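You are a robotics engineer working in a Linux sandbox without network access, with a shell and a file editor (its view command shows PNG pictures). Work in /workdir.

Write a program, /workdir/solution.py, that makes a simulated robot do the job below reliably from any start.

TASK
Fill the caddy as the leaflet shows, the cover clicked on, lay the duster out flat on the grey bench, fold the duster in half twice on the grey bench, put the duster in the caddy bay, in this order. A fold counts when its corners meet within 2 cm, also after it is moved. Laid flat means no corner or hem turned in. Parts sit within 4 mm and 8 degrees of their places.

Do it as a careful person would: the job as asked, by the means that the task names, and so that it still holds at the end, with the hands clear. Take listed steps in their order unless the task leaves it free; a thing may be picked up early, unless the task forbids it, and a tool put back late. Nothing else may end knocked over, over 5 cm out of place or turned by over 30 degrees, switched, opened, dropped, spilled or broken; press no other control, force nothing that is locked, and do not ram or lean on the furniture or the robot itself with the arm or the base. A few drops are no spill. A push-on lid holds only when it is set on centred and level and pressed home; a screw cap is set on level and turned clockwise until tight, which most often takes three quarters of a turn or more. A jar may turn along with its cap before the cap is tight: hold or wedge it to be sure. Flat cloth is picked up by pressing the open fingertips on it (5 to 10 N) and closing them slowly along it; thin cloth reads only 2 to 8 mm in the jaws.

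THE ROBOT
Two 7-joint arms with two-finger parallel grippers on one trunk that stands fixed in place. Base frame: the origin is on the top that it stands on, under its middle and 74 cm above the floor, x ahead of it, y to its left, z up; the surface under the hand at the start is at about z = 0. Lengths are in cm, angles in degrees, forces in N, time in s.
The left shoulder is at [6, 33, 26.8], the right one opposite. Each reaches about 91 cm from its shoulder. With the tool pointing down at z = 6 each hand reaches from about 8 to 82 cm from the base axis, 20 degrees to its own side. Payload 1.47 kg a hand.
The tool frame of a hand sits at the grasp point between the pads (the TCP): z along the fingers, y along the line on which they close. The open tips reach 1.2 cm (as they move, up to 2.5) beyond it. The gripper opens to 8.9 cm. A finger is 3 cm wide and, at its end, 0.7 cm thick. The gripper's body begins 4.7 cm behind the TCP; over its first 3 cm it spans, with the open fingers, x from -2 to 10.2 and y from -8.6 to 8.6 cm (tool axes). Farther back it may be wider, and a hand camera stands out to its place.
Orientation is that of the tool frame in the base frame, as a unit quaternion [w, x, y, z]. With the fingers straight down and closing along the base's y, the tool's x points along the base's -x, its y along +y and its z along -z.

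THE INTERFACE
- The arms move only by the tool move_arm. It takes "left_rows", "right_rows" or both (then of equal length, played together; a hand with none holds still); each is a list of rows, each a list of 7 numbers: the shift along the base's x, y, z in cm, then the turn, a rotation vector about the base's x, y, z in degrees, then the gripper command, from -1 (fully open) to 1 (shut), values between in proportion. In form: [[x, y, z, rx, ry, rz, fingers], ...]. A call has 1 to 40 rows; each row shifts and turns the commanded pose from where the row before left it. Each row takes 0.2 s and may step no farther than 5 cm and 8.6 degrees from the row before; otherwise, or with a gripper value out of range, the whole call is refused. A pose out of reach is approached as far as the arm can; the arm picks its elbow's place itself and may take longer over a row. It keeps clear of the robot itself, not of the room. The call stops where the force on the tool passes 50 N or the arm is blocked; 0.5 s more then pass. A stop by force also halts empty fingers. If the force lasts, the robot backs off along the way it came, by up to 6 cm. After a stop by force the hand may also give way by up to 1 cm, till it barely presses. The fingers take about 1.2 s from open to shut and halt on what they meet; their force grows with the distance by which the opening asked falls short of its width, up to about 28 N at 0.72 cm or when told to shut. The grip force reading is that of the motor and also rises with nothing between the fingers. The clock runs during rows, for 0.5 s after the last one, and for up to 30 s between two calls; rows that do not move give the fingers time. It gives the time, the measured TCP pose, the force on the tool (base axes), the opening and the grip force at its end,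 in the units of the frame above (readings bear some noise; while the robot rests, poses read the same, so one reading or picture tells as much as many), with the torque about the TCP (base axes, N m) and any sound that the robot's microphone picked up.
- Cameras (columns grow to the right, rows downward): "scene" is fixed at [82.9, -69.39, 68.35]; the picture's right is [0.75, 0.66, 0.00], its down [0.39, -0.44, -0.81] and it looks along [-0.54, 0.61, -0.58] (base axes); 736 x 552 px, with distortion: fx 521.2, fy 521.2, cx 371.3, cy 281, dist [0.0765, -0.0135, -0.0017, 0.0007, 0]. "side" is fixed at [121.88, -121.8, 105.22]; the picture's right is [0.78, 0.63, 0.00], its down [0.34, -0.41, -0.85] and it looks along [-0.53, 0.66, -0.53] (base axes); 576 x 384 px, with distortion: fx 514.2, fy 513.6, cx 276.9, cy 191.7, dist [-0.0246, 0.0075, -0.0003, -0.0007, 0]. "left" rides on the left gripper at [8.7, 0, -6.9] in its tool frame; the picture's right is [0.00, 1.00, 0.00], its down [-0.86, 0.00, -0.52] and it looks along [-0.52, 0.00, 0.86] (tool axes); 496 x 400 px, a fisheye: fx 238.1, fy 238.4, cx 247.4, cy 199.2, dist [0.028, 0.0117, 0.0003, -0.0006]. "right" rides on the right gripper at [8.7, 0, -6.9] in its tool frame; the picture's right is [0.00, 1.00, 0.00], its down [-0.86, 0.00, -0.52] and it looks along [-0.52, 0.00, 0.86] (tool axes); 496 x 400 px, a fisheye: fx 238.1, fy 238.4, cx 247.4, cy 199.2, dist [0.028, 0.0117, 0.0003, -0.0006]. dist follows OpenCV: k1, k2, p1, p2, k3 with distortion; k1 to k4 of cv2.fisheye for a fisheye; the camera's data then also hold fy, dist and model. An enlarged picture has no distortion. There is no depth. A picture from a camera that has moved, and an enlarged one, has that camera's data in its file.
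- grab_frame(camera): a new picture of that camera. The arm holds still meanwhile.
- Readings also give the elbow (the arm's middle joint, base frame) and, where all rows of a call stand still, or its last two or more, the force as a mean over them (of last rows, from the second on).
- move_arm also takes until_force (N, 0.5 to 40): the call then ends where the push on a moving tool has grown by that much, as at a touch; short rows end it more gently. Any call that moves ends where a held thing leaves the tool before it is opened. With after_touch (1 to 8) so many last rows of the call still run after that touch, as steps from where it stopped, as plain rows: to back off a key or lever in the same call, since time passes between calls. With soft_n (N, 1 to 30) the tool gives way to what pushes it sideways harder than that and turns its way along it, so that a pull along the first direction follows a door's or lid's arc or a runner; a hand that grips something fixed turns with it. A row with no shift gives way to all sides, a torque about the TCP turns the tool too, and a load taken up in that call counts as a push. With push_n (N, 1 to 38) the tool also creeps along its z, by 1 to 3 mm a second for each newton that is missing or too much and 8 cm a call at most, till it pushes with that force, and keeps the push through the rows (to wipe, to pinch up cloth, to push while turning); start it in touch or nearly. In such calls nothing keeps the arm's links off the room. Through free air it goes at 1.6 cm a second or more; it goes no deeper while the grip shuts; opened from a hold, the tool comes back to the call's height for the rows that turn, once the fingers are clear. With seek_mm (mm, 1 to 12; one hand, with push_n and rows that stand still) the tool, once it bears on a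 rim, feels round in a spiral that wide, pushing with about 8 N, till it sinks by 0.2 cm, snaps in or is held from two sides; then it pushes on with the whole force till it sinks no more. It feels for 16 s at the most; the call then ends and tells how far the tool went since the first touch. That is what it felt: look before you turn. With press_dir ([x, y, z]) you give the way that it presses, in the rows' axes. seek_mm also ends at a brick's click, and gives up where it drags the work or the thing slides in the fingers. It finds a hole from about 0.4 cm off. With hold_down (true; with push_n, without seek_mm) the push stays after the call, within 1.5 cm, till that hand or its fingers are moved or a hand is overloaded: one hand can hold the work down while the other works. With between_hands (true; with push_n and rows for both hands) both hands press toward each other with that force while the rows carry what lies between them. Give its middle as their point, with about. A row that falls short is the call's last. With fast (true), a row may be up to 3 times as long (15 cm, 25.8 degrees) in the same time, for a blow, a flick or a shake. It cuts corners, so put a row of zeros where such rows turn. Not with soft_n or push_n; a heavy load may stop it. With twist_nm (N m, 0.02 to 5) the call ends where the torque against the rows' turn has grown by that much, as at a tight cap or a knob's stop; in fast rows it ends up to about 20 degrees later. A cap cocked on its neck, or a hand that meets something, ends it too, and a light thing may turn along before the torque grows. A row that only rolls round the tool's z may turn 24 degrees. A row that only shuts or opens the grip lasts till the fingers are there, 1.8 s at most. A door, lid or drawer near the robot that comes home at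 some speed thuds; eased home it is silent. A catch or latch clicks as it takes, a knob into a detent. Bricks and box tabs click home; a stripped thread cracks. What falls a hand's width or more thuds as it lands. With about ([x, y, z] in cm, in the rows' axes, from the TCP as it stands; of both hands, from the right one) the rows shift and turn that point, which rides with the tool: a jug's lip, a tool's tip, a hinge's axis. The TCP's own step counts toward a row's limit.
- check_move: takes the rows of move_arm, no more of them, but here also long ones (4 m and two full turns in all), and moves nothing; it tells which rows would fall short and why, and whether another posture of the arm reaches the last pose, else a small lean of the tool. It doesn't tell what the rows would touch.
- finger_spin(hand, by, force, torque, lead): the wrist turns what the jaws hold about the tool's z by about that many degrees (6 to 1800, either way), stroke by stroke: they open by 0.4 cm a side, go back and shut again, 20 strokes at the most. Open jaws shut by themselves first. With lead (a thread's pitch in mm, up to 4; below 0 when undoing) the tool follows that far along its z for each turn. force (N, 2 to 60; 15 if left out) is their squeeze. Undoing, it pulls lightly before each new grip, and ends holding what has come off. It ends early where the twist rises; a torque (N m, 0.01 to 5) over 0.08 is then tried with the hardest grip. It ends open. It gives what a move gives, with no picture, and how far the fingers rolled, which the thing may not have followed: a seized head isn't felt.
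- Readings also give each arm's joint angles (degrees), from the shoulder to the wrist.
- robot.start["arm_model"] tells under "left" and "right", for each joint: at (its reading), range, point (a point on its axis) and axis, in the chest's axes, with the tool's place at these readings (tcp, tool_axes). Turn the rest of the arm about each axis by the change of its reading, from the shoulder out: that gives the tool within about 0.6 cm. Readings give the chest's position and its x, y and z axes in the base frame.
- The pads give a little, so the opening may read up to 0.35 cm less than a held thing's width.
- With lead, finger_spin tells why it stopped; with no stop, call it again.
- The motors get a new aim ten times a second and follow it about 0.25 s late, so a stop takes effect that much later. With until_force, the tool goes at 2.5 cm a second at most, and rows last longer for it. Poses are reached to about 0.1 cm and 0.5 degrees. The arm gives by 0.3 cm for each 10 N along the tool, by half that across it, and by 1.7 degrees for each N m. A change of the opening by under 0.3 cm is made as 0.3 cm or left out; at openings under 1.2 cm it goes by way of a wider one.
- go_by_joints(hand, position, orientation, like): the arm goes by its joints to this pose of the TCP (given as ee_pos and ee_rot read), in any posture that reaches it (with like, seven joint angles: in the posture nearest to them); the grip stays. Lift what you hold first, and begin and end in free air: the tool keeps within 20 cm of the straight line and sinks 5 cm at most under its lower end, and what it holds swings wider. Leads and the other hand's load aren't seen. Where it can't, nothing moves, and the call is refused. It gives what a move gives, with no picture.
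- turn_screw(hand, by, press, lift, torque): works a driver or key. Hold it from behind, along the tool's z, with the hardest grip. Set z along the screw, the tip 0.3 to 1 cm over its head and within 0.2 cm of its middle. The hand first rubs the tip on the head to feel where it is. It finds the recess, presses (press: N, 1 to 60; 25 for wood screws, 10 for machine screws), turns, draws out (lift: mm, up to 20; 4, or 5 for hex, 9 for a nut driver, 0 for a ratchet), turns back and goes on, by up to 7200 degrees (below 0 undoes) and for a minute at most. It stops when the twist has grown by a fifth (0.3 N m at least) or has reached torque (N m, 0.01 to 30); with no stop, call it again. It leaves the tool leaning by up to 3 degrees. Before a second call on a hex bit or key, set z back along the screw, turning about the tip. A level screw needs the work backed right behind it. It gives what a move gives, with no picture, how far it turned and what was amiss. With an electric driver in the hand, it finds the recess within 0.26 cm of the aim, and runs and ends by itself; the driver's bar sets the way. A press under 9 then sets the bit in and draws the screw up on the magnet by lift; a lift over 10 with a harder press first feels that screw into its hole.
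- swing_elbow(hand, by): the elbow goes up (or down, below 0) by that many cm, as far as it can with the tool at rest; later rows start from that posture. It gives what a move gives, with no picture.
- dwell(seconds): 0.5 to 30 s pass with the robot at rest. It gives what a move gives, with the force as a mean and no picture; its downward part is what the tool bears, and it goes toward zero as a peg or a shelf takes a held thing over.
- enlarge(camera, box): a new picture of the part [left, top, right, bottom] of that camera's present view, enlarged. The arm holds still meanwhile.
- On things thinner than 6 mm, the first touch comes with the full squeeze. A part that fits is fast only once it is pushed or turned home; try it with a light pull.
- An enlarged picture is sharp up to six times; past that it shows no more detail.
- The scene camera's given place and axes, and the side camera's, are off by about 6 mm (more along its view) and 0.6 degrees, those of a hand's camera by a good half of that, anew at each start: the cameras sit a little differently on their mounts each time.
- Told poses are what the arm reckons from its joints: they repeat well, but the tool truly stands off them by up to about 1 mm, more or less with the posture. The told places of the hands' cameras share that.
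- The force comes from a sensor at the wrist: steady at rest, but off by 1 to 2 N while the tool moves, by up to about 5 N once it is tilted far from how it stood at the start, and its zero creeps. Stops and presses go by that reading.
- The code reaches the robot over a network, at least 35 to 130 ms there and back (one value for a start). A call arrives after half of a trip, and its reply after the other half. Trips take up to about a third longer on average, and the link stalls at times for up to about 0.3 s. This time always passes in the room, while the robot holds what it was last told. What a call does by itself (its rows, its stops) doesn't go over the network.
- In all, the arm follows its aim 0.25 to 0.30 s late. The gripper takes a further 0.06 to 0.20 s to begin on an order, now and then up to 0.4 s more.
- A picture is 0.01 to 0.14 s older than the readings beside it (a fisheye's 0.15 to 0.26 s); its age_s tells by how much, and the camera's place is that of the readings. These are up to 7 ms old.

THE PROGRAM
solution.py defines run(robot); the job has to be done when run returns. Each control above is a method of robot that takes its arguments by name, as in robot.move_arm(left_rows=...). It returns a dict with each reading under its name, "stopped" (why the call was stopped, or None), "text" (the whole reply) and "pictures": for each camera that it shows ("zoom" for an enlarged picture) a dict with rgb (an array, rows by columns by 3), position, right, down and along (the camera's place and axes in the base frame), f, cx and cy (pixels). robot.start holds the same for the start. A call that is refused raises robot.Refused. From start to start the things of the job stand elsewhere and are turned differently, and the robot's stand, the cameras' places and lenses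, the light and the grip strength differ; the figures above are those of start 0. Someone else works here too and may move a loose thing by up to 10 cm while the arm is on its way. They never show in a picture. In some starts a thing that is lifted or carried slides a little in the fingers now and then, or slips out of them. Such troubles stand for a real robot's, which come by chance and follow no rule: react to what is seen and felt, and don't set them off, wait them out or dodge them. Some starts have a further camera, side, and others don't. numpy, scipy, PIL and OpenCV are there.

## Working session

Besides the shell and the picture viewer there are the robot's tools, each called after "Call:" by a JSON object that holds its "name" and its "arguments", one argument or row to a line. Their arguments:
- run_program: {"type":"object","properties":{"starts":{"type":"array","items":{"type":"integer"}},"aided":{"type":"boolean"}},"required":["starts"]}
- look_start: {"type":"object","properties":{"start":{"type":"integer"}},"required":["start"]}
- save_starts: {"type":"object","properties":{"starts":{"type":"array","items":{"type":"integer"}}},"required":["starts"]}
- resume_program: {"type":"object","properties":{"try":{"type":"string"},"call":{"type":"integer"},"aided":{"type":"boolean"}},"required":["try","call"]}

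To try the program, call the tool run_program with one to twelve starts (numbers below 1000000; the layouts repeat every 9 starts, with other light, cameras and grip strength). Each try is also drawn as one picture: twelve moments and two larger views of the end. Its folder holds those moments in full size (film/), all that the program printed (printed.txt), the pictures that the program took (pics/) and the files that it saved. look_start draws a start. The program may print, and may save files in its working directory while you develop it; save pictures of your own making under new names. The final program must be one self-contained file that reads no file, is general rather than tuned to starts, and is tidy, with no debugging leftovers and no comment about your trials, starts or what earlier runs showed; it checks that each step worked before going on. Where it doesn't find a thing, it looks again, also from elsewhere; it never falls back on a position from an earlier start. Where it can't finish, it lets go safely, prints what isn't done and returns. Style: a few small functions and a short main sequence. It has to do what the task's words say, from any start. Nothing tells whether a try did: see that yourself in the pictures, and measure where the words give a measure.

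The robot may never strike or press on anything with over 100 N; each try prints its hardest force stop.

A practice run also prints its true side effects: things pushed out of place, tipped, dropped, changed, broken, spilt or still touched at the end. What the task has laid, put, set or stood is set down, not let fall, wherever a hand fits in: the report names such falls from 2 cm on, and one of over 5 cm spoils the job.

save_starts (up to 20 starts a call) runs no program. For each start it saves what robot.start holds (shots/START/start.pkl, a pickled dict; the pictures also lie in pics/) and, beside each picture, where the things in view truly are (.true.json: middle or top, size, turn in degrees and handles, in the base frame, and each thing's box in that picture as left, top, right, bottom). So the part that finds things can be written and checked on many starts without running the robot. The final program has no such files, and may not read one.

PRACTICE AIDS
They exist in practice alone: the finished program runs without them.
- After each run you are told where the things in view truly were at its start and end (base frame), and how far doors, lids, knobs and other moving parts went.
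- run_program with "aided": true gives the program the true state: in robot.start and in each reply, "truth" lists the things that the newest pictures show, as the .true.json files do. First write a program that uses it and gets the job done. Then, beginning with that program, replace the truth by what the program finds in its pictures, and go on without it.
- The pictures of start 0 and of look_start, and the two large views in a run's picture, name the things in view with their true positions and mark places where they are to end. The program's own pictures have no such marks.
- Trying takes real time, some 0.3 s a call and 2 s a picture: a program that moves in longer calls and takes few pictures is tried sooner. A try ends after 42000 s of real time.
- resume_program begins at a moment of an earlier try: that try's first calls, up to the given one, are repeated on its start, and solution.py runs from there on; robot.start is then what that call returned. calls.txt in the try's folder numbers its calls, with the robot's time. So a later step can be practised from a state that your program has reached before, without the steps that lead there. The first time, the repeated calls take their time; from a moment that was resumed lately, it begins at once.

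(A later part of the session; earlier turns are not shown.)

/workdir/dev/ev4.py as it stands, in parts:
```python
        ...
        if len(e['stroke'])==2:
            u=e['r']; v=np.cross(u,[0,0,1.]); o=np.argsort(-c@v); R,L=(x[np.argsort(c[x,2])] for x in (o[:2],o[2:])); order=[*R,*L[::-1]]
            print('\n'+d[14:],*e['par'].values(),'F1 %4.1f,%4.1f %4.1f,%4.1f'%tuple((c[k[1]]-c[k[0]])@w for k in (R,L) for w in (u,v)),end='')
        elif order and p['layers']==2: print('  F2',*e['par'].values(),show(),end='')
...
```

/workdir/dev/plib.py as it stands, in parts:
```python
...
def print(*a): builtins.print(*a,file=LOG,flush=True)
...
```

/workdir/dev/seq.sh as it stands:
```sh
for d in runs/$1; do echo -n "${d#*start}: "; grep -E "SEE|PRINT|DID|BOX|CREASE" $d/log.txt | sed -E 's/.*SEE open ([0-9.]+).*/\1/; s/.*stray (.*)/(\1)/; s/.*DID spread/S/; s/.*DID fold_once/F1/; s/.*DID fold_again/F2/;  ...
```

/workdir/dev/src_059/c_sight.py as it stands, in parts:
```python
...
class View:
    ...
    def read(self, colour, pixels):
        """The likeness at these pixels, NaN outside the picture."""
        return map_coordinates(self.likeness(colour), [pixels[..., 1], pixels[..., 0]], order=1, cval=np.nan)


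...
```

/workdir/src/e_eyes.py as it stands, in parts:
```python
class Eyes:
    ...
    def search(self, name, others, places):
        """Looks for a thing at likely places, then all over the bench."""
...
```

Call:
{"name": "run_program", "arguments": {
  "starts": [165,166,167,168,169,170,171,172,173,174,175,176],
  "aided": true
}}

```text
start 165: the program ran to its end; ended at 2290 s after 947 calls; force stops 0; side effects: none; picture: runs/061_start165/film.png
truly, at the start (base frame, cm): pump bottle middle [8.9, -11.6, 6.6], turned 19.0 degrees; slim black marker middle [20.2, -7.6, 6.9], turned 19.0 degrees; slim orange marker middle [15.0, -9.4, 6.9], turned 19.0 degrees; red eraser middle [20.7, -18.1, 2.5], turned 19.0 degrees; pump cover middle [11.2, -21.4, 2.6], turned 19.0 degrees; duster middle [28.4, 10.9, 2.0], its own corners [[37.9, 8.1, 0.3], [30.5, 1.3, 0.4], [17.4, 13.6, 0.3], [36.1, 20.4, 0.6]], 29% lying open; grey bench top [14.6, 18.0, 0.0], turned -135.0 degrees; caddy bay top [61.2, 29.3, 0.6], turned 45.0 degrees; cleaning caddy middle [58.4, 26.5, 2.0], turned 45.0 degrees; small parts board middle [15.2, -14.7, 1.9], turned 19.0 degrees
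truly, at the end (base frame, cm): pump bottle middle [46.1, 24.5, 6.3], turned 6.0 degrees; slim black marker middle [48.2, 18.8, 6.2], turned -47.0 degrees; slim orange marker middle [51.3, 21.8, 6.2], turned 12.0 degrees; red eraser middle [54.4, 15.4, 2.2], turned -46.0 degrees; pump cover middle [46.1, 24.5, 10.8], turned 21.0 degrees; duster middle [60.5, 27.7, 2.1], its own corners [[61.5, 36.4, 2.8], [61.2, 36.3, 0.9], [60.8, 38.6, 1.5], [61.3, 37.5, 2.1]], 26% lying open; grey bench top [14.6, 18.0, 0.0], turned -135.0 degrees; caddy bay top [60.9, 29.0, 0.6], turned 43.0 degrees; cleaning caddy middle [58.0, 26.3, 2.0], turned 43.0 degrees; board eraser middle [100.8, 25.9, 25.9], turned -45.0 degrees
Setback (folding and stowing the duster): the pinch missed the cloth
Setback (folding and stowing the duster): the pinch missed the cloth
Setback (folding and stowing the duster): the pinch missed the cloth
Setback (folding and stowing the duster): no safe way for the arms
Setback (folding and stowing the duster): a hem was turned back

start 166: the program ran to its end; ended at 2378 s after 963 calls; force stops 0; side effects: none; picture: runs/061_start166/film.png
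truly, at the start (base frame, cm): pump bottle middle [30.5, -35.4, 6.6], turned 86.0 degrees; slim black marker middle [31.3, -23.5, 6.9], turned 86.0 degrees; slim orange marker middle [30.9, -28.9, 6.9], turned 86.0 degrees; red eraser middle [41.1, -27.1, 2.5], turned 86.0 degrees; pump cover middle [40.4, -37.1, 2.6], turned 86.0 degrees; duster middle [27.4, 2.8, 2.0], its own corners [[36.1, 7.5, 0.3], [35.7, -2.5, 0.4], [17.6, -3.1, 0.3], [26.1, 14.9, 0.6]], 29% lying open; grey bench top [12.6, -2.0, 0.0], turned -90.0 degrees; caddy bay top [37.6, 39.0, 0.6], turned 90.0 degrees; small parts board middle [35.8, -30.8, 1.9], turned 86.0 degrees; cleaning caddy middle [37.6, 35.0, 2.0], turned 90.0 degrees
truly, at the end (base frame, cm): pump bottle middle [30.6, 25.1, 6.3], turned 125.0 degrees; slim black marker middle [36.1, 22.8, 6.2], turned 73.0 degrees; slim orange marker middle [36.2, 27.1, 6.2], turned 85.0 degrees; red eraser middle [42.9, 25.0, 2.2], turned -1.0 degrees; pump cover middle [30.6, 25.1, 10.8], turned 88.0 degrees; duster middle [40.3, -2.2, 0.5], its own corners [[22.8, 8.8, 0.5], [30.7, -19.5, 0.4], [49.1, -14.9, 0.3], [52.0, 13.7, 0.3]], 86% lying open; grey bench top [12.6, -2.0, 0.0], turned -90.0 degrees; caddy bay top [37.5, 39.0, 0.6], turned 89.0 degrees; small parts board middle [35.9, -30.8, 1.9], turned 86.0 degrees; cleaning caddy middle [37.4, 35.0, 2.0], turned 89.0 degrees

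start 167: the program ran to its end; ended at 2176 s after 903 calls; force stops 0; side effects: none; picture: runs/061_start167/film.png
truly, at the start (base frame, cm): pump bottle middle [32.1, -33.4, 6.6], turned 84.0 degrees; slim black marker middle [33.4, -21.5, 6.9], turned 84.0 degrees; slim orange marker middle [32.8, -26.9, 6.9], turned 84.0 degrees; red eraser middle [43.0, -25.5, 2.5], turned 84.0 degrees; pump cover middle [41.9, -35.4, 2.6], turned 84.0 degrees; duster middle [27.4, 2.8, 2.0], its own corners [[36.1, 7.5, 0.3], [35.7, -2.5, 0.4], [17.6, -3.1, 0.3], [26.1, 14.9, 0.6]], 29% lying open; grey bench top [12.6, -2.0, 0.0], turned -90.0 degrees; caddy bay top [37.6, 39.0, 0.6], turned 90.0 degrees; small parts board middle [37.6, -29.0, 1.9], turned 84.0 degrees; cleaning caddy middle [37.6, 35.0, 2.0], turned 90.0 degrees
truly, at the end (base frame, cm): pump bottle middle [31.1, 25.2, 6.3], turned 93.0 degrees; slim black marker middle [36.7, 23.0, 6.2], turned 80.0 degrees; slim orange marker middle [36.7, 27.3, 6.2], turned 98.0 degrees; red eraser middle [43.4, 25.4, 2.2], turned 0.0 degrees; pump cover middle [31.1, 25.2, 10.8], turned 82.0 degrees; duster middle [38.5, 40.5, 2.1], its own corners [[44.4, 34.7, 2.7], [45.5, 34.1, 2.0], [46.2, 32.4, 1.2], [46.9, 35.5, 0.9]], 27% lying open; grey bench top [12.6, -2.0, 0.0], turned -90.0 degrees; caddy bay top [37.8, 39.3, 0.6], turned 90.0 degrees; cleaning caddy middle [37.8, 35.3, 2.0], turned 90.0 degrees

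start 168: the program ran to its end; ended at 2267 s after 959 calls; force stops 0; side effects: none; picture: runs/061_start168/film.png
truly, at the start (base frame, cm): pump bottle middle [31.4, -32.9, 6.6], turned 83.0 degrees; slim black marker middle [32.9, -21.0, 6.9], turned 83.0 degrees; slim orange marker middle [32.2, -26.5, 6.9], turned 83.0 degrees; red eraser middle [42.5, -25.3, 2.5], turned 83.0 degrees; pump cover middle [41.2, -35.2, 2.6], turned 83.0 degrees; duster middle [27.4, 2.8, 2.0], its own corners [[36.1, 7.5, 0.3], [35.7, -2.5, 0.4], [17.6, -3.1, 0.3], [26.1, 14.9, 0.6]], 29% lying open; grey bench top [12.6, -2.0, 0.0], turned -90.0 degrees; caddy bay top [37.6, 39.0, 0.6], turned 90.0 degrees; small parts board middle [37.0, -28.6, 1.9], turned 83.0 degrees; cleaning caddy middle [37.6, 35.0, 2.0], turned 90.0 degrees
truly, at the end (base frame, cm): pump bottle middle [30.6, 25.1, 6.3], turned 85.0 degrees; slim black marker middle [36.1, 22.8, 6.2], turned 97.0 degrees; slim orange marker middle [36.1, 27.1, 6.2], turned 75.0 degrees; red eraser middle [43.0, 25.1, 2.2], turned -1.0 degrees; pump cover middle [30.6, 25.1, 10.8], turned 70.0 degrees; duster middle [36.5, -0.2, 0.3], its own corners [[51.5, 14.2, 0.3], [51.2, -14.8, 0.6], [21.6, -15.0, 0.3], [22.1, 14.8, 0.8]], 100% lying open; grey bench top [12.6, -2.0, 0.0], turned -90.0 degrees; caddy bay top [37.4, 39.1, 0.6], turned 89.0 degrees; small parts board middle [37.0, -28.6, 1.9], turned 83.0 degrees; cleaning caddy middle [37.4, 35.1, 2.0], turned 89.0 degrees

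start 169: the program ran to its end; ended at 2298 s after 947 calls; force stops 0; side effects: none; picture: runs/061_start169/film.png
truly, at the start (base frame, cm): pump bottle middle [32.2, -34.4, 6.6], turned 109.0 degrees; slim black marker middle [28.4, -23.0, 6.9], turned 109.0 degrees; slim orange marker middle [30.2, -28.2, 6.9], turned 109.0 degrees; red eraser middle [38.8, -22.7, 2.5], turned 109.0 degrees; pump cover middle [42.0, -32.2, 2.6], turned 109.0 degrees; duster middle [27.4, 2.8, 2.0], its own corners [[36.1, 7.5, 0.3], [35.7, -2.5, 0.4], [17.6, -3.1, 0.3], [26.1, 14.9, 0.6]], 29% lying open; grey bench top [12.6, -2.0, 0.0], turned -90.0 degrees; caddy bay top [37.6, 39.0, 0.6], turned 90.0 degrees; small parts board middle [35.4, -28.1, 1.9], turned 109.0 degrees; cleaning caddy middle [37.6, 35.0, 2.0], turned 90.0 degrees
truly, at the end (base frame, cm): pump bottle middle [30.6, 25.2, 6.3], turned 113.0 degrees; slim black marker middle [36.1, 22.9, 6.2], turned 108.0 degrees; slim orange marker middle [36.2, 27.2, 6.2], turned 122.0 degrees; red eraser middle [42.9, 25.2, 2.2], turned 0.0 degrees; pump cover middle [30.6, 25.2, 10.8], turned 96.0 degrees; duster middle [41.5, 2.7, 0.5], its own corners [[23.1, -7.8, 0.7], [52.2, -13.2, 0.3], [57.4, 14.5, -2.1], [34.8, 18.8, 0.3]], 85% lying open; grey bench top [12.6, -2.0, 0.0], turned -90.0 degrees; caddy bay top [37.5, 39.2, 0.6], turned 90.0 degrees; small parts board middle [35.4, -28.1, 1.9], turned 109.0 degrees; cleaning caddy middle [37.4, 35.2, 2.0], turned 90.0 degrees
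Setback (folding and stowing the duster): the pinch missed the cloth

start 170: the program ran to its end; ended at 1899 s after 795 calls; force stops 0; side effects: none; picture: runs/061_start170/film.png
truly, at the start (base frame, cm): pump bottle middle [30.0, -21.3, 6.6], turned 84.0 degrees; slim black marker middle [31.3, -9.4, 6.9], turned 84.0 degrees; slim orange marker middle [30.7, -14.8, 6.9], turned 84.0 degrees; red eraser middle [40.9, -13.5, 2.5], turned 84.0 degrees; pump cover middle [39.8, -23.4, 2.6], turned 84.0 degrees; duster middle [27.4, 12.8, 2.0], its own corners [[36.1, 17.5, 0.3], [35.7, 7.5, 0.4], [17.7, 6.9, 0.3], [26.1, 24.9, 0.6]], 29% lying open; grey bench top [12.6, 8.0, 0.0], turned -90.0 degrees; caddy bay top [37.6, 49.0, 0.6], turned 90.0 degrees; cleaning caddy middle [37.6, 45.0, 2.0], turned 90.0 degrees; small parts board middle [35.5, -16.9, 1.9], turned 84.0 degrees; board eraser middle [68.0, 74.6, 25.9], turned 0.0 degrees
truly, at the end (base frame, cm): pump bottle middle [30.8, 35.1, 6.3], turned 71.0 degrees; slim black marker middle [36.4, 32.8, 6.2], turned 13.0 degrees; slim orange marker middle [36.5, 37.1, 6.2], turned 107.0 degrees; red eraser middle [43.3, 35.1, 2.2], turned 0.0 degrees; pump cover middle [30.8, 35.1, 10.8], turned 94.0 degrees; duster middle [37.9, 50.4, 1.9], its own corners [[44.8, 42.5, 2.1], [46.0, 43.4, 1.7], [44.7, 43.7, 0.9], [45.4, 46.3, 3.1]], 26% lying open; grey bench top [12.6, 8.0, 0.0], turned -90.0 degrees; caddy bay top [37.7, 49.1, 0.6], turned 90.0 degrees; cleaning caddy middle [37.7, 45.1, 2.0], turned 90.0 degrees
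Setback (placing the eraser): the eraser is not in the fingers

start 171: the program ran to its end; ended at 2377 s after 985 calls; force stops 0; side effects: none; picture: runs/061_start171/film.png
truly, at the start (base frame, cm): pump bottle middle [33.5, -36.5, 6.6], turned 111.0 degrees; slim black marker middle [29.2, -25.3, 6.9], turned 111.0 degrees; slim orange marker middle [31.2, -30.4, 6.9], turned 111.0 degrees; red eraser middle [39.7, -24.6, 2.5], turned 111.0 degrees; pump cover middle [43.2, -33.9, 2.6], turned 111.0 degrees; duster middle [27.4, 2.8, 2.0], its own corners [[36.1, 7.5, 0.3], [35.7, -2.5, 0.4], [17.6, -3.1, 0.3], [26.1, 14.9, 0.6]], 29% lying open; grey bench top [12.6, -2.0, 0.0], turned -90.0 degrees; caddy bay top [37.6, 39.0, 0.6], turned 90.0 degrees; small parts board middle [36.4, -30.1, 1.9], turned 111.0 degrees; cleaning caddy middle [37.6, 35.0, 2.0], turned 90.0 degrees
truly, at the end (base frame, cm): pump bottle middle [30.7, 25.0, 6.3], turned 122.0 degrees; slim black marker middle [36.3, 22.7, 6.2], turned 119.0 degrees; slim orange marker middle [36.4, 27.0, 6.2], turned 121.0 degrees; red eraser middle [43.2, 25.0, 2.2], turned 180.0 degrees; pump cover middle [30.7, 25.0, 10.8], turned 118.0 degrees; duster middle [37.7, 40.1, 1.8], its own corners [[44.5, 33.7, 0.9], [45.1, 33.3, 1.4], [44.6, 32.6, 2.1], [44.7, 34.3, 2.8]], 26% lying open; grey bench top [12.6, -2.0, 0.0], turned -90.0 degrees; caddy bay top [37.6, 39.0, 0.6], turned 90.0 degrees; board eraser middle [68.0, 64.6, 25.9], turned 0.0 degrees; cleaning caddy middle [37.6, 35.0, 2.0], turned 90.0 degrees
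Setback (folding and stowing the duster): the pinch missed the cloth
Setback (folding and stowing the duster): it slipped out of the fingers

start 172: the program ran to its end; ended at 2353 s after 946 calls; force stops 0; side effects: none; picture: runs/061_start172/film.png
truly, at the start (base frame, cm): pump bottle middle [30.6, -30.1, 6.6], turned 98.0 degrees; slim black marker middle [28.9, -18.2, 6.9], turned 98.0 degrees; slim orange marker middle [29.7, -23.7, 6.9], turned 98.0 degrees; red eraser middle [39.3, -19.8, 2.5], turned 98.0 degrees; pump cover middle [40.6, -29.8, 2.6], turned 98.0 degrees; duster middle [27.4, 2.8, 2.0], its own corners [[36.1, 7.5, 0.3], [35.7, -2.5, 0.4], [17.6, -3.1, 0.3], [26.1, 14.9, 0.6]], 29% lying open; grey bench top [12.6, -2.0, 0.0], turned -90.0 degrees; caddy bay top [37.6, 39.0, 0.6], turned 90.0 degrees; small parts board middle [34.8, -24.5, 1.9], turned 98.0 degrees; cleaning caddy middle [37.6, 35.0, 2.0], turned 90.0 degrees
truly, at the end (base frame, cm): pump bottle middle [31.4, 24.8, 6.3], turned 97.0 degrees; slim black marker middle [37.1, 22.5, 6.2], turned 111.0 degrees; slim orange marker middle [37.1, 26.7, 6.2], turned 102.0 degrees; red eraser middle [43.9, 24.6, 2.2], turned 0.0 degrees; pump cover middle [31.4, 24.8, 10.8], turned 96.0 degrees; duster middle [50.1, 1.3, 1.3], its own corners [[52.3, 16.8, 0.3], [45.2, -10.6, 1.1], [45.9, -13.2, 0.3], [46.7, 15.4, 1.1]], 34% lying open; grey bench top [12.6, -2.0, 0.0], turned -90.0 degrees; caddy bay top [38.4, 38.7, 0.6], turned 89.0 degrees; small parts board middle [34.8, -24.5, 1.9], turned 98.0 degrees; cleaning caddy middle [38.4, 34.7, 2.0], turned 89.0 degrees
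Setback (folding and stowing the duster): it slipped out of the fingers
Setback (folding and stowing the duster): it slipped out of the fingers

start 173: the program ran to its end; ended at 2100 s after 868 calls; force stops 0; side effects: none; picture: runs/061_start173/film.png
truly, at the start (base frame, cm): pump bottle middle [6.8, -17.0, 6.6], turned 52.0 degrees; slim black marker middle [14.2, -7.5, 6.9], turned 52.0 degrees; slim orange marker middle [10.8, -11.9, 6.9], turned 52.0 degrees; red eraser middle [20.2, -16.1, 2.5], turned 52.0 degrees; pump cover middle [14.0, -23.9, 2.6], turned 52.0 degrees; duster middle [28.4, 10.9, 2.0], its own corners [[37.9, 8.1, 0.3], [30.5, 1.3, 0.4], [17.4, 13.6, 0.3], [36.1, 20.4, 0.6]], 29% lying open; grey bench top [14.6, 18.0, 0.0], turned -135.0 degrees; caddy bay top [61.2, 29.3, 0.6], turned 45.0 degrees; small parts board middle [13.8, -16.1, 1.9], turned 52.0 degrees; cleaning caddy middle [58.4, 26.5, 2.0], turned 45.0 degrees
truly, at the end (base frame, cm): pump bottle middle [46.8, 23.7, 6.3], turned 69.0 degrees; slim black marker middle [49.1, 18.1, 6.2], turned 92.0 degrees; slim orange marker middle [52.2, 21.1, 6.2], turned 52.0 degrees; red eraser middle [55.5, 14.7, 2.2], turned -45.0 degrees; pump cover middle [46.8, 23.7, 10.8], turned 37.0 degrees; duster middle [60.9, 28.4, 1.8], its own corners [[62.0, 38.0, 0.9], [59.8, 37.3, 3.3], [62.2, 38.5, 2.1], [61.9, 38.5, 1.5]], 26% lying open; grey bench top [14.6, 18.0, 0.0], turned -135.0 degrees; caddy bay top [61.6, 28.6, 0.6], turned 44.0 degrees; cleaning caddy middle [58.7, 25.8, 2.0], turned 44.0 degrees; board eraser middle [100.8, 25.9, 25.9], turned -45.0 degrees

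start 174: the program ran to its end; ended at 2306 s after 963 calls; force stops 0; side effects: none; picture: runs/061_start174/film.png
truly, at the start (base frame, cm): pump bottle middle [8.9, -11.6, 6.6], turned 19.0 degrees; slim black marker middle [20.2, -7.6, 6.9], turned 19.0 degrees; slim orange marker middle [15.0, -9.4, 6.9], turned 19.0 degrees; red eraser middle [20.7, -18.1, 2.5], turned 19.0 degrees; pump cover middle [11.2, -21.4, 2.6], turned 19.0 degrees; duster middle [28.4, 10.9, 2.0], its own corners [[37.9, 8.1, 0.3], [30.5, 1.3, 0.4], [17.4, 13.6, 0.3], [36.1, 20.4, 0.6]], 29% lying open; grey bench top [14.6, 18.0, 0.0], turned -135.0 degrees; caddy bay top [61.2, 29.3, 0.6], turned 45.0 degrees; cleaning caddy middle [58.4, 26.5, 2.0], turned 45.0 degrees; small parts board middle [15.2, -14.7, 1.9], turned 19.0 degrees
truly, at the end (base frame, cm): pump bottle middle [47.0, 24.1, 6.3], turned 31.0 degrees; slim black marker middle [49.5, 18.5, 6.2], turned -9.0 degrees; slim orange marker middle [52.4, 21.6, 6.2], turned 3.0 degrees; red eraser middle [55.9, 15.5, 2.2], turned -43.0 degrees; pump cover middle [47.0, 24.1, 10.8], turned 4.0 degrees; duster middle [33.5, 5.4, 0.4], its own corners [[32.0, -15.7, 0.3], [54.2, 4.2, 0.4], [34.2, 26.4, 0.6], [13.0, 5.7, 0.5]], 98% lying open; grey bench top [14.6, 18.0, 0.0], turned -135.0 degrees; caddy bay top [61.6, 29.5, 0.6], turned 46.0 degrees; small parts board middle [16.6, -15.0, 1.9], turned 15.0 degrees; caddy leaflet middle [-21.2, 11.1, 13.3], turned 44.0 degrees
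Setback (folding and stowing the duster): stopped (left hand): the held thing left the tool; the commanded pose is now the measured one

start 175: the program ran to its end; ended at 2115 s after 848 calls; force stops 0; side effects: none; picture: runs/061_start175/film.png
truly, at the start (base frame, cm): pump bottle middle [30.5, -35.4, 6.6], turned 86.0 degrees; slim black marker middle [31.3, -23.5, 6.9], turned 86.0 degrees; slim orange marker middle [30.9, -28.9, 6.9], turned 86.0 degrees; red eraser middle [41.1, -27.1, 2.5], turned 86.0 degrees; pump cover middle [40.4, -37.1, 2.6], turned 86.0 degrees; duster middle [27.4, 2.8, 2.0], its own corners [[36.1, 7.5, 0.3], [35.7, -2.5, 0.4], [17.6, -3.1, 0.3], [26.1, 14.9, 0.6]], 29% lying open; grey bench top [12.6, -2.0, 0.0], turned -90.0 degrees; caddy bay top [37.6, 39.0, 0.6], turned 90.0 degrees; small parts board middle [35.8, -30.8, 1.9], turned 86.0 degrees; cleaning caddy middle [37.6, 35.0, 2.0], turned 90.0 degrees
truly, at the end (base frame, cm): pump bottle middle [31.2, 25.0, 6.3], turned 79.0 degrees; slim black marker middle [36.8, 22.7, 6.2], turned 75.0 degrees; slim orange marker middle [36.9, 27.0, 6.2], turned 93.0 degrees; red eraser middle [43.7, 24.8, 2.2], turned 0.0 degrees; pump cover middle [31.2, 25.0, 10.8], turned 73.0 degrees; duster middle [37.9, 40.1, 1.8], its own corners [[45.0, 32.9, 2.2], [45.3, 32.8, 1.5], [45.1, 33.9, 0.9], [44.5, 34.2, 3.2]], 26% lying open; grey bench top [12.6, -2.0, 0.0], turned -90.0 degrees; caddy bay top [38.2, 39.0, 0.6], turned 90.0 degrees; cleaning caddy middle [38.1, 35.0, 2.0], turned 90.0 degrees
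Setback (folding and stowing the duster): it slipped out of the fingers

start 176: the program ran to its end; ended at 2585 s after 1192 calls; force stops 0; side effects: duster on the floor; picture: runs/061_start176/film.png
truly, at the start (base frame, cm): pump bottle middle [32.1, -33.4, 6.6], turned 84.0 degrees; slim black marker middle [33.4, -21.5, 6.9], turned 84.0 degrees; slim orange marker middle [32.8, -26.9, 6.9], turned 84.0 degrees; red eraser middle [43.0, -25.5, 2.5], turned 84.0 degrees; pump cover middle [41.9, -35.4, 2.6], turned 84.0 degrees; duster middle [27.4, 2.8, 2.0], its own corners [[36.1, 7.5, 0.3], [35.7, -2.5, 0.4], [17.6, -3.1, 0.3], [26.1, 14.9, 0.6]], 29% lying open; caddy bay top [37.6, 39.0, 0.6], turned 90.0 degrees; small parts board middle [37.6, -29.0, 1.9], turned 84.0 degrees; cleaning caddy middle [37.6, 35.0, 2.0], turned 90.0 degrees
truly, at the end (base frame, cm): pump bottle middle [31.1, 24.5, 6.3], turned 109.0 degrees; slim black marker middle [36.6, 22.2, 6.2], turned 99.0 degrees; slim orange marker middle [36.7, 26.5, 6.2], turned 99.0 degrees; red eraser middle [43.5, 24.5, 2.2], turned 0.0 degrees; pump cover middle [31.1, 24.5, 10.8], turned 90.0 degrees; duster middle [53.7, -1.1, -72.6], its own corners [[68.3, -3.0, -73.3], [44.4, 5.5, -73.7], [47.7, 4.1, -71.9], [65.9, -7.7, -72.8]], 38% lying open; grey bench top [12.6, -2.0, 0.0], turned -90.0 degrees; caddy bay top [37.9, 38.5, 0.6], turned 90.0 degrees; board eraser middle [68.0, 64.6, 25.9], turned 0.0 degrees; small parts board middle [37.6, -29.0, 1.9], turned 84.0 degrees
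Setback (folding and stowing the duster): it slipped out of the fingers
Setback (folding and stowing the duster): the duster is not to be found
Setback (folding and stowing the duster): the duster is not to be found
Setback (folding and stowing the duster): the duster is not to be found
Setback (folding and stowing the duster): the duster is not to be found
Setback (folding and stowing the duster): the duster is not to be found
Setback (folding and stowing the duster): the duster is not to be found
Setback (folding and stowing the duster): the duster is not to be found
Setback (folding and stowing the duster): the duster is not to be found
Setback (folding and stowing the duster): the duster is not to be found
Setback (folding and stowing the duster): the duster is not to be found
Setback (folding and stowing the duster): the duster is not to be found
Setback (folding and stowing the duster): the duster is not to be found
Setback (folding and stowing the duster): the duster is not to be found
```

```bash
cd /workdir; python3 - <<'E'
s=open('/workdir/dev/ev4.py').read()
s=s.replace("R,L=(x[np.argsort(c[x,2])] for x in (o[:2],o[2:]))","c0=np.array(p['truth']['own_corners']); on=np.cross(p['pose']['left'][0]-p['pose']['right'][0],[0,0,1.]); on*=np.sign(np.cross(e['stroke']['left'][-1][0]-e['stroke']['right'][-1][0],[0,0,1.])@-u); R,L=(x[np.argsort(-c0[x]@on)] for x in (o[:2],o[2:]))")
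s=s.replace("*e['par'].values(),'F1","*e['par'].values(),'AB'[R[1]%2],'%.1f,%.1f'%tuple(p['w'].values()),'F1")
open('/workdir/dev/ev4.py','w').write(s)
E
python3 dev/ev4.py '061_*' | sort -k2,3 | sed -E 's/0\././g; s/ +/ /g'; sh dev/seq.sh '061_*' | sed -E 's/0\././g; s/ \([0-9]+\.[0-9]\) S/ S/g; s/c\.0[0-9]+ //g; s/ +/ /g'; python3 dev/ev4.py '059_*' | cut -c1-40 | sort -k2,3
```

```text
166 w6.4 A .7,.5 F1 2.3, 1.1 1.3, 1.2 F2 2.3, 1.1| 1.4, .8| .6,-.1| MAX 2.5 w.9 CA i6.4 1.4, 1.9| 1.1, .8| .7,-.8| MAX 2.7 w2.1 o.24
167 w6.4 A .8,.6 F1 .9, 1.7 .9, 1.7 F2 .9, 1.7| .5, 1.3| -.2, 1.1| MAX 1.9 w.9 CA i6.4 -.1, 1.9| -.3, 1.3| -1.7, 1.1| MAX 2.0 w2.1 o.26
168 w6.4 A .5,.8 F1 -.1, 1.3 .2, 1.8 F2 -.1, 1.2| -.6, 1.2| -.5, .8| MAX 1.4 w1.0 CA i6.4 -1.5, 2.3| -1.8, 2.1| -1.5, 1.3| MAX 2.8 w2.0 o.27
169 w6.4 A .5,.8 F1 .2, 1.7 1.4, 2.0
169 w6.4 A .7,.6 F1 1.7, 1.3 .4, 1.3 F2 1.7, 1.3| 1.2, .6| .9, .2| MAX 2.1 w1.0 CA i6.4 1.5, 1.3| 1.2,-.0| .7,-.5| MAX 2.0 w2.1 o.26
170 w6.4 A .8,.8 F1 1.8, .8 .4, 1.1 F2 1.7, .7| 1.3, .5| 1.0,-.2| MAX 1.8 w.9 CA i4.2 1.2, 1.1| 2.0,-.1| 1.8,-1.8| MAX 3.0 w2.0 o.26
172 w6.4 A .6,.6 F1 .8, 2.1 1.9, 1.9
172 w6.4 A .8,.6 F1 2.0, 1.5 1.3, 1.4 F2 2.0, 1.3| 1.3, .5| .5,-.4| MAX 2.4 w1.0 CA i6.4 .7, 1.8| .6, .8| -.3,-.5| MAX 2.5 w1.9 o.27
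173 w6.4 A .8,.8 F1 1.1, .9 -.5, 1.3 F2 1.1, .9| .4,-.1| 1.0,-.7| MAX 1.6 w.8 CA i6.4 .2, 1.3| .0, .1| .5,-.5| MAX 1.9 w2.0 o.26
174 w6.4 A .7,.6 F1 -1.4, 2.1 -.1, 2.1
165 w6.4 B .5,.5 F1 .6, 1.8 2.5, 1.6 F2 .7, 1.9| 1.2, .7| -1.0, .6| MAX 2.2 w1.0 CA i6.4 2.7, 1.3| 3.2, .4| .9,-.3| MAX 3.2 w2.1 o.26 CA i6.4 2.1, 1.7| 2.5, 1.7| -.1, 1.6| MAX 3.1 w2.2 o.26
171 w6.4 B .7,.5 F1 .8, 1.0 .7, 1.0 F2 .8, 1.0| .6, 1.0| -.1,-.1| MAX 1.4 w1.0 CA i4.2 .5, .8| .1, 1.2| -.7,-.7| MAX 2.1 w2.0 o.27
175 w6.4 B .6,.6 F1 .6, 1.0 .3, 1.0 F2 .6, 1.1| -.1, .8| -.3, .1| MAX 1.3 w1.0 CA i6.4 .1, 1.1| -.2, 1.0| -.6,-.3| MAX 1.6 w2.2 o.26
175 w6.4 B .6,.7 F1 .6, 1.2 1.1, 1.1 F2 .5, 1.2| -.1, .6| -.8, .2| MAX 1.6 w1.0 CA i4.2 .4, .5| -.1, .7| -1.3,-.2| MAX 1.8 w2.3 o.26
165 w8.5 A .8,.8 F1 1.7, 1.0 .7, 1.1 F2 1.6, 1.1| .5, 1.0| -.1, .3| MAX 1.9 w1.1 CA i4.2 1.8, 1.5| .7, 1.0| -.2, .3| MAX 2.3 w2.1 o.26
166 w8.5 A .9,.6 F1 2.5, 1.2 .0, 1.0 F2 2.4, 1.3| .7, .5| .5,-.1| MAX 2.7 w.9 CA i6.4 1.7, 1.1| .1,-.1| -.9,-.7| MAX 3.2 w1.9 o.28
167 w8.5 A .8,1.0 F1 .8, 2.2 .9, 1.9 F2 .8, 2.1| -.3, 1.5| -1.1, 1.3| MAX 2.2 w1.1 CA i6.4 1.1, 2.2| .5, 1.3| .3, .5| MAX 2.5 w2.0 o.27
167 w8.5 A 1.0,.6 F1 2.3, 1.2 .1, 1.0 F2 2.2, 1.3| 1.8, .2| 1.7,-.5| MAX 2.6 w1.0 CA i4.2 -.8, 3.1| -1.5, 1.3| -2.5, .7| MAX 3.2 w2.1 o.27
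169 w8.5 A .8,1.1 F1 3.1, .3 .8, .8 F2 3.0, .3| 1.4, 1.2| .8,-.4| MAX 3.0 w1.0 CA i4.2 3.0, .4| 1.7, .7| 1.1,-1.0| MAX 3.0 w2.2 o.28
170 w8.5 A .7,.8 F1 -.4, 1.4 -1.1, 1.2
172 w8.5 A .9,.9 F1 .6, 1.7 .4, 1.7 F2 .6, 1.6| .7,-.1| .3,-.2| MAX 1.9 w1.1 CA i4.2 .1, 1.7| 1.1,-.3| 1.3,-.6| MAX 2.6 w2.7 o.25
173 w8.5 A .9,.6 F1 .9, 1.5 1.3, 1.8
174 w8.5 A .6,.5 F1 .3, 1.8 .7, 2.0
174 w8.5 A .8,.7 F1 .3, 1.4 .8, 1.6 F2 .3, 1.6| -.3, 1.3| -1.0, 1.0| MAX 1.6 w1.0 CA i4.2 -.3, 1.9| -.4, 1.3| -1.1, 1.2| MAX 1.9 w2.1 o.27
175 w8.5 A .7,1.0 F1 -.3, 1.8 .9, 2.2 F2 -.4, 1.9| -.7, 1.3| -1.5, 1.4| MAX 2.1 w1.0 CA i6.4 -.9, 2.2| -1.0, 1.3| -2.2, 1.3| MAX 2.5 w2.2 o.26
168 w8.5 B .8,.7 F1 1.2, .4 .2, .7 F2 1.2, .5| 1.2, .6| 1.2,-.3| MAX 1.3 w1.0 CA i4.2 1.6, .2| 1.9, .2| 2.2,-1.4| MAX 2.6 w2.1 o.25
170 w8.5 B .8,.5 F1 1.4, .2 -.0,-.1 F2 1.3, .3| .5, .9| 1.4,-2.3| MAX 3.3 w.8 CA i6.4 1.3, .4| .0, 1.2| .8,-2.6| MAX 3.8 w2.1 o.26
171 w8.5 B .6,.6 F1 .1, .9 -.2, .6 F2 .0, .9| -.7, 1.1| -.4, .2| MAX 1.3 w1.1 CA i4.2 -.1, 1.0| -.5, .6| -.3,-.7| MAX 1.7 w2.2 o.25
171 w8.5 B .8,.6 F1 1.2, .5 .4, .7 F2 1.2, .5| .8, .8| .8,-.3| MAX 1.3 w1.1 CA i6.4 .6, .4| .0, 1.1| .2,-.6| MAX 1.7 w2.2 o.26
173 w8.5 B .6,.5 F1 .8, .3 -.2, .6 F2 .8, .5| .3, .6| .4,-.6| MAX 1.1 w1.0 CA i4.2 .4, .3| .2, .5| 1.1,-2.0| MAX 2.7 w2.0 o.26
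176 w8.5 B .7,.7 F1 -.0, .7 -1.0, .6 F2 .1, .7| -.8, 1.2| .5,-.1| MAX 1.8 w1.1 CA i6.4 -.5, .7| -1.6, 1.3| -.5,-.4| MAX 2.1 w2.2 o.26
165: .29 S .60 (6.0) [the pinch miss] .56 (6.0) [the pinch miss] .52 (5.9) [the pinch miss] .51 (5.2) C .29 S .39 S .67 S 1.00 (.9) F1 .53 (1.9) F2 .27 (1.0) C .26 (1.2) [no safe way fo] .26 (.8) [a hem was turn] .26 (.7) C .26 (.8) (.8) C .36 S .40 S .50 S .48 S .43 S .58 S 1.00 (.6) F1 .51 (1.3) F2 .28 (1.3) C .26 (1.4) 
166: .29 S .78 S .98 S 1.00 (.4) F1 .53 (1.3) F2 .29 (1.2) C .28 (1.3) (1.2) C .37 S .43 (inf) S .47 S .60 S 1.00 (.7) F1 .52 (1.6) F2 .27 (1.2) C .24 (1.5) C .24 S .25 S .26 S .40 S .51 S .47 S .46 S 
167: .29 S .79 S .93 S .99 (.5) F1 .52 (1.5) F2 .27 (1.1) C .27 (1.3) (1.3) C .28 S .46 S .83 S .99 (.4) F1 .51 (1.6) F2 .27 (1.2) C .26 (1.0) (.9) C .26 (.9) S .27 S .31 S .85 S 1.00 (.5) F1 .50 (1.0) F2 .27 (1.5) C .27 (1.5) 
168: .29 S .93 S 1.00 (.5) F1 .51 (1.1) F2 .27 (.6) C .27 (1.2) (1.0) C .28 S .58 S .99 (.5) F1 .51 (.7) F2 .27 (.7) C .25 (1.0) (.9) C .26 S .42 S .64 S .67 S .67 S .66 (14.2) C .31 S .41 S .54 S .92 S 
169: .29 S .68 S 1.00 (.6) F1 .52 (.8) F2 .27 (1.1) C .26 (1.2) (1.3) C .33 S .35 S .64 S 1.00 (.5) F1 .53 (1.4) F2 .28 (1.0) C .28 (.9) (.8) [the pinch miss] .28 (.8) C .39 S .66 S 1.00 (.4) F1 .53 (2.2) C .34 S .42 (inf) S .54 S .59 S 
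170: [the eraser is ] .29 S .86 S 1.00 (.5) F1 .49 (1.5) C .37 S .43 S .47 S .99 (.6) F1 .51 (.9) F2 .26 (1.0) C .26 (1.2) (1.1) C .33 S .35 S .63 S 1.00 (.4) F1 .50 (1.1) F2 .27 (1.3) C .26 (1.2) 
171: .29 S .84 S 1.00 (.5) F1 .52 (.7) F2 .26 (.7) C .25 (.6) (.5) C .30 S .37 S .45 (9.4) [the pinch miss] .44 (6.7) [it slipped out] .60 S 1.00 (.5) F1 .51 (1.2) F2 .26 (1.1) C .27 (1.2) (1.0) C .31 S .54 S .60 S .63 S .95 S 1.00 (.3) F1 .51 (1.0) F2 .27 (.9) C .26 (.8) 
172: .29 S .77 S .80 S 1.00 (.5) F1 .52 (1.5) F2 .28 (1.1) C .27 (1.4) (1.3) C .35 S .43 S .49 S .65 S 1.00 (.6) F1 .50 (1.1) F2 .27 (1.5) C .25 (1.1) (1.1) [it slipped out] .25 (.9) C .32 (4.0) [it slipped out] .33 S .48 S .99 (.7) F1 .53 (2.5) C .28 S 
173: .29 S .75 S .96 S 1.00 (.5) F1 .52 (2.0) C .38 S .69 S .77 S .99 S 1.00 (.8) F1 .51 (.8) F2 .27 (.7) C .26 (1.0) (.9) C .31 S .55 S .89 S 1.00 (.4) F1 .52 (.7) F2 .27 (.8) C .26 (.8) 
174: .29 S .66 S .98 (.7) F1 .51 (1.5) F2 .27 (.9) C .27 (.9) (1.0) C .36 S .63 (inf) S 1.00 (.4) F1 .52 (1.9) C .33 S .33 S .37 S .51 S 1.00 S 1.00 (.5) F1 .51 (1.2) [the held thing] .27 (7.1) C .31 S .43 S .63 S 1.00 S 
175: .29 S .79 S 1.00 (.6) F1 .53 (1.5) F2 .27 (.9) C .26 (1.1) (1.0) [it slipped out] .30 S .42 S .99 (.7) F1 .50 (1.1) F2 .27 (.7) C .26 (1.0) (.8) C .25 S .34 S .31 S .75 S 1.00 (.5) F1 .52 (1.0) F2 .27 (.9) C .26 (.8) 
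176: .29 S .81 S 1.00 (.4) F1 .52 (.8) F2 .27 (1.2) C .26 (1.1) (1.1) C .27 (1.2) [it slipped out] .20 S .28 S [the duster is ] [the duster is ] [the duster is ] [the duster is ] [the duster is ] [the duster is ] [the duster is ] [the duster is ] [the duster is ] [the duster is ] [the duster is ] [the duster is ] [the duster is ] 

150  A 0.4,0.4 F1  0.6, 0.6  1.2, 0.6  F
142  A 0.5,0.5 F1  0.6, 0.5  1.2, 0.5  F
143  A 0.5,0.5 F1  0.2, 0.2  0.9, 0.5  F
144  A 0.5,0.5 F1  0.2, 0.5  1.2, 0.5  F
145  A 0.5,0.5 F1  0.2, 0.5  1.0, 0.5  F
147  B 0.4,0.4 F1  0.6,-0.2  0.7, 0.0  F
148  B 0.4,0.4 F1  1.1,-0.5  0.9,-0.7  F
149  B 0.5,0.4 F1  0.7,-0.1  0.6,-0.1  F
152  B 0.5,0.4 F1  0.7,-0.4  0.7,-0.3  F
151  B 0.5,0.5 F1  1.3,-0.5  0.3,-0.5  F
```

```bash
cd /workdir
cat > /tmp/sn.py <<'E'
import re,glob,numpy as np,pickle
np.set_printoptions(precision=1,suppress=True,linewidth=200)
for d in sorted(glob.glob('/workdir/runs/059_*'))[1:9]:
    L=[l for l in open(d+'/log.txt')]; I=[i for i,l in enumerate(L) if 'SNAP c0' in l]
    if not I: continue
    E=pickle.load(open(d+'/events.pkl','rb')); lay=[e for e in E if e['kind']=='lay']; k=[i for i,e in enumerate(E) if e['kind']=='pinch' and e['layers']==4][0]
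    u=[e for e in E[:k] if e['kind']=='lay' and len(e['stroke'])==2][-1]['r']; v=np.cross(u,[0,0,1.]); c=np.array(E[k]['truth']['own_corners'])
    f1=np.array([e for e in E[:k] if e['kind']=='pinch' and e['layers']==2][-1]['truth']['own_corners']); o=np.argsort(-f1@v); R,Lf=(x[np.argsort(f1[x,2])] for x in (o[:2],o[2:])); order=[*R,*Lf[::-1]]
    def show(t,c,u,v): c=c[order]; print(' ',t,' '.join('%4.1f,%4.1f|'%((x-c[0])@u,(x-c[0])@v) for x in c[1:]),'z',c[:,2],'L1 %.1f'%(c[0]@u))
    print(d[-3:]); show('pre ',c,u,v)
    r=E[k+1]['r']; u=r@u; u[2]=0; u/=np.linalg.norm(u); v=np.cross(u,[0,0,1.])
    for i in I[0:1]+I[1:3]+I[-1:]:
        m=re.search(r'\[\[.*\]\]',L[i])
        if m: show('%4d'%(I.index(i)),np.array(eval(m[0])),u,v)
E
python3 /tmp/sn.py
```

```text
142
  pre   0.6, 0.4|  0.4, 1.2| -0.2,-0.9| z [0.3 0.8 1.3 2.2] L1 -34.8
     0 -0.4, 0.6| -0.4, 1.0| -1.0,-1.6| z [0.9 1.5 2.9 2.7] L1 34.6
     1 -0.3, 0.7| -0.3, 1.1| -1.1,-1.6| z [0.9 1.4 2.9 2.7] L1 34.9
     2  0.1, 0.7|  0.6, 1.1| -0.4,-1.5| z [0.9 1.4 2.8 2.9] L1 39.5
     2  0.1, 0.7|  0.6, 1.1| -0.4,-1.5| z [0.9 1.4 2.8 2.9] L1 39.5
143
  pre   0.2, 0.2| -0.1, 0.9| -0.4,-0.8| z [0.3 0.8 1.3 2.1] L1 -31.0
     0 -0.4, 0.4| -1.1, 0.8| -0.7,-1.5| z [1.  1.7 1.9 2.9] L1 37.7
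     1 -0.3, 0.4| -1.0, 0.8| -0.7,-1.6| z [1.  1.7 1.9 3. ] L1 37.9
     2 -0.2, 0.4| -1.0, 0.9| -1.3,-1.4| z [1.  1.6 2.1 2.9] L1 44.5
     2 -0.2, 0.4| -1.0, 0.9| -1.3,-1.4| z [1.  1.6 2.1 2.9] L1 44.5
144
  pre   0.2, 0.5|  0.3, 0.8| -0.4,-0.8| z [0.3 0.9 1.7 2.2] L1 -34.8
     0 -0.0, 0.9| -0.4, 1.0| -1.8,-0.3| z [1.  1.6 2.1 2.6] L1 34.8
     1 -0.1, 0.9| -0.4, 1.1| -1.8,-0.3| z [1.1 1.6 2.1 2.6] L1 35.0
     2 -0.1, 0.8| -0.1, 0.9| -1.4,-0.6| z [1.  1.6 2.4 2.8] L1 40.2
     2 -0.1, 0.8| -0.1, 0.9| -1.4,-0.6| z [1.  1.6 2.4 2.8] L1 40.2
145
  pre   0.3, 0.5|  0.3, 0.5| -0.3,-0.9| z [0.3 0.8 1.4 2.3] L1 -33.8
     0 -0.2, 0.7|  0.2, 0.5| -0.6,-1.1| z [1.  1.5 2.2 3.1] L1 37.4
     1 -0.1, 0.6|  0.2, 0.4| -0.8,-1.1| z [1.  1.5 2.3 3.1] L1 37.7
     2 -0.1, 0.6|  0.2, 0.4| -0.9,-1.0| z [0.9 1.5 2.1 2.8] L1 43.4
     2 -0.1, 0.6|  0.2, 0.4| -0.9,-1.0| z [0.9 1.5 2.1 2.8] L1 43.4
147
  pre   0.6,-0.3| -0.0, 0.4| -0.1,-1.1| z [0.3 1.2 1.7 2.3] L1 31.1
     0  0.1, 0.1| -0.4, 1.2| -0.4,-1.1| z [0.9 1.8 2.3 3.3] L1 -23.1
     1  0.1, 0.1| -0.4, 1.2| -0.4,-1.1| z [0.9 1.7 2.3 3.3] L1 -23.1
     2  0.2, 0.1| -0.2, 1.1| -0.7,-1.1| z [0.9 1.8 2.2 3.5] L1 -16.8
     2  0.2, 0.1| -0.2, 1.1| -0.7,-1.1| z [0.9 1.8 2.2 3.5] L1 -16.8
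148
  pre   1.1,-0.6|  0.3, 1.2| -0.0,-0.9| z [0.3 1.  1.4 2. ] L1 -34.2
     0  1.2,-0.6| -0.1, 1.0|  0.2,-1.7| z [0.9 2.  1.9 2.8] L1 34.9
     1  1.2,-0.6| -0.1, 1.0|  0.1,-1.8| z [0.9 1.9 1.8 2.9] L1 35.2
     2  1.2,-0.9|  0.6, 0.7|  0.7,-1.8| z [0.9 1.8 2.3 2.9] L1 41.0
     2  1.2,-0.9|  0.6, 0.7|  0.7,-1.8| z [0.9 1.8 2.3 2.9] L1 41.0
149
  pre   0.7,-0.1| -0.2, 1.0| -0.3,-0.8| z [0.3 1.  1.4 2.4] L1 -34.8
     0  0.3,-0.3| -0.6, 0.9| -0.6,-1.2| z [0.9 1.6 2.2 3.4] L1 38.0
     1  0.3,-0.4| -0.7, 0.8| -0.6,-1.4| z [0.9 1.6 2.4 3.4] L1 38.3
     2  0.2,-0.3| -0.9, 0.7| -0.9,-1.5| z [0.9 1.7 2.6 3.5] L1 43.8
     2  0.2,-0.3| -0.9, 0.7| -0.9,-1.5| z [0.9 1.7 2.6 3.5] L1 43.8
```

```bash
cd /workdir; python3 dev/ev4.py '060_*' | cut -c1-45 | sort -k2,3; python3 - <<'E'
import pickle,glob,numpy as np
np.set_printoptions(precision=1,suppress=True,linewidth=200)
R=[]
for f in glob.glob('/workdir/runs/06[01]_*/events.pkl')+glob.glob('/workdir/runs/059_*/events.pkl'):
    for e in pickle.load(open(f,'rb')):
        if e['kind']=='see' and e['truth'] and e['truth']['lies_open']>.985:
            c=np.array(e['truth']['own_corners'])[:,:2]; R.append([np.linalg.norm(c[0]-c[2]),np.linalg.norm(c[1]-c[3])])
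R=np.array(R); print(R.mean(0),np.sort(R[:,0]-R[:,1]))
E
```

```text
158 s10 A 0.7,0.5 F1  0.7, 0.6  1.1, 0.6  F2 
153 s18 A 0.7,0.5 F1  3.4, 2.1 -0.9, 0.5  F2 
157 s18 A 0.7,0.5 F1  1.8, 0.8 -1.0, 0.7  F2 
160 s18 A 0.5,0.5 F1  2.6, 2.1 -0.8, 0.5  F2 
155 s18 B 0.5,0.6 F1  0.4, 0.1 -0.7, 0.2  F2 
164 s18 B 0.5,0.5 F1  0.7, 0.8  0.6, 0.6  F2 
154 s26 A 0.5,0.5 F1 -1.3, 2.3 -0.2, 2.1
154 s26 A 0.6,0.5 F1  2.1, 1.0  0.8, 0.8  F2 
162 s26 A 0.5,0.5 F1  1.2, 1.5  1.5, 1.6
162 s26 A 0.5,0.6 F1  1.5, 1.9  1.4, 1.6
163 s26 A 0.7,0.5 F1  2.8, 0.8 -0.1, 0.7  F2 
159 s26 B 0.4,0.6 F1  0.6, 1.2  0.4, 0.9  F2 
161 s26 B 0.7,0.4 F1  0.6, 1.3  0.6, 1.3  F2 
[41.6 41.5] [-0.9 -0.7 -0.6 -0.6 -0.5 -0.5 -0.5 -0.4 -0.4 -0.4 -0.3 -0.3 -0.3 -0.3 -0.2 -0.2 -0.2 -0.2 -0.1 -0.1 -0.1 -0.  -0.  -0.   0.   0.1  0.1  0.1  0.1  0.1  0.1  0.1  0.2  0.2  0.2  0.3  0.3  0.4  0.4
  0.4  0.4  0.4  0.4  0.4  0.5  0.5  0.5  0.6  0.6  0.6  0.7  0.8  0.8  0.8  0.9  0.9  1.1  1.1  1.2  1.2]
```

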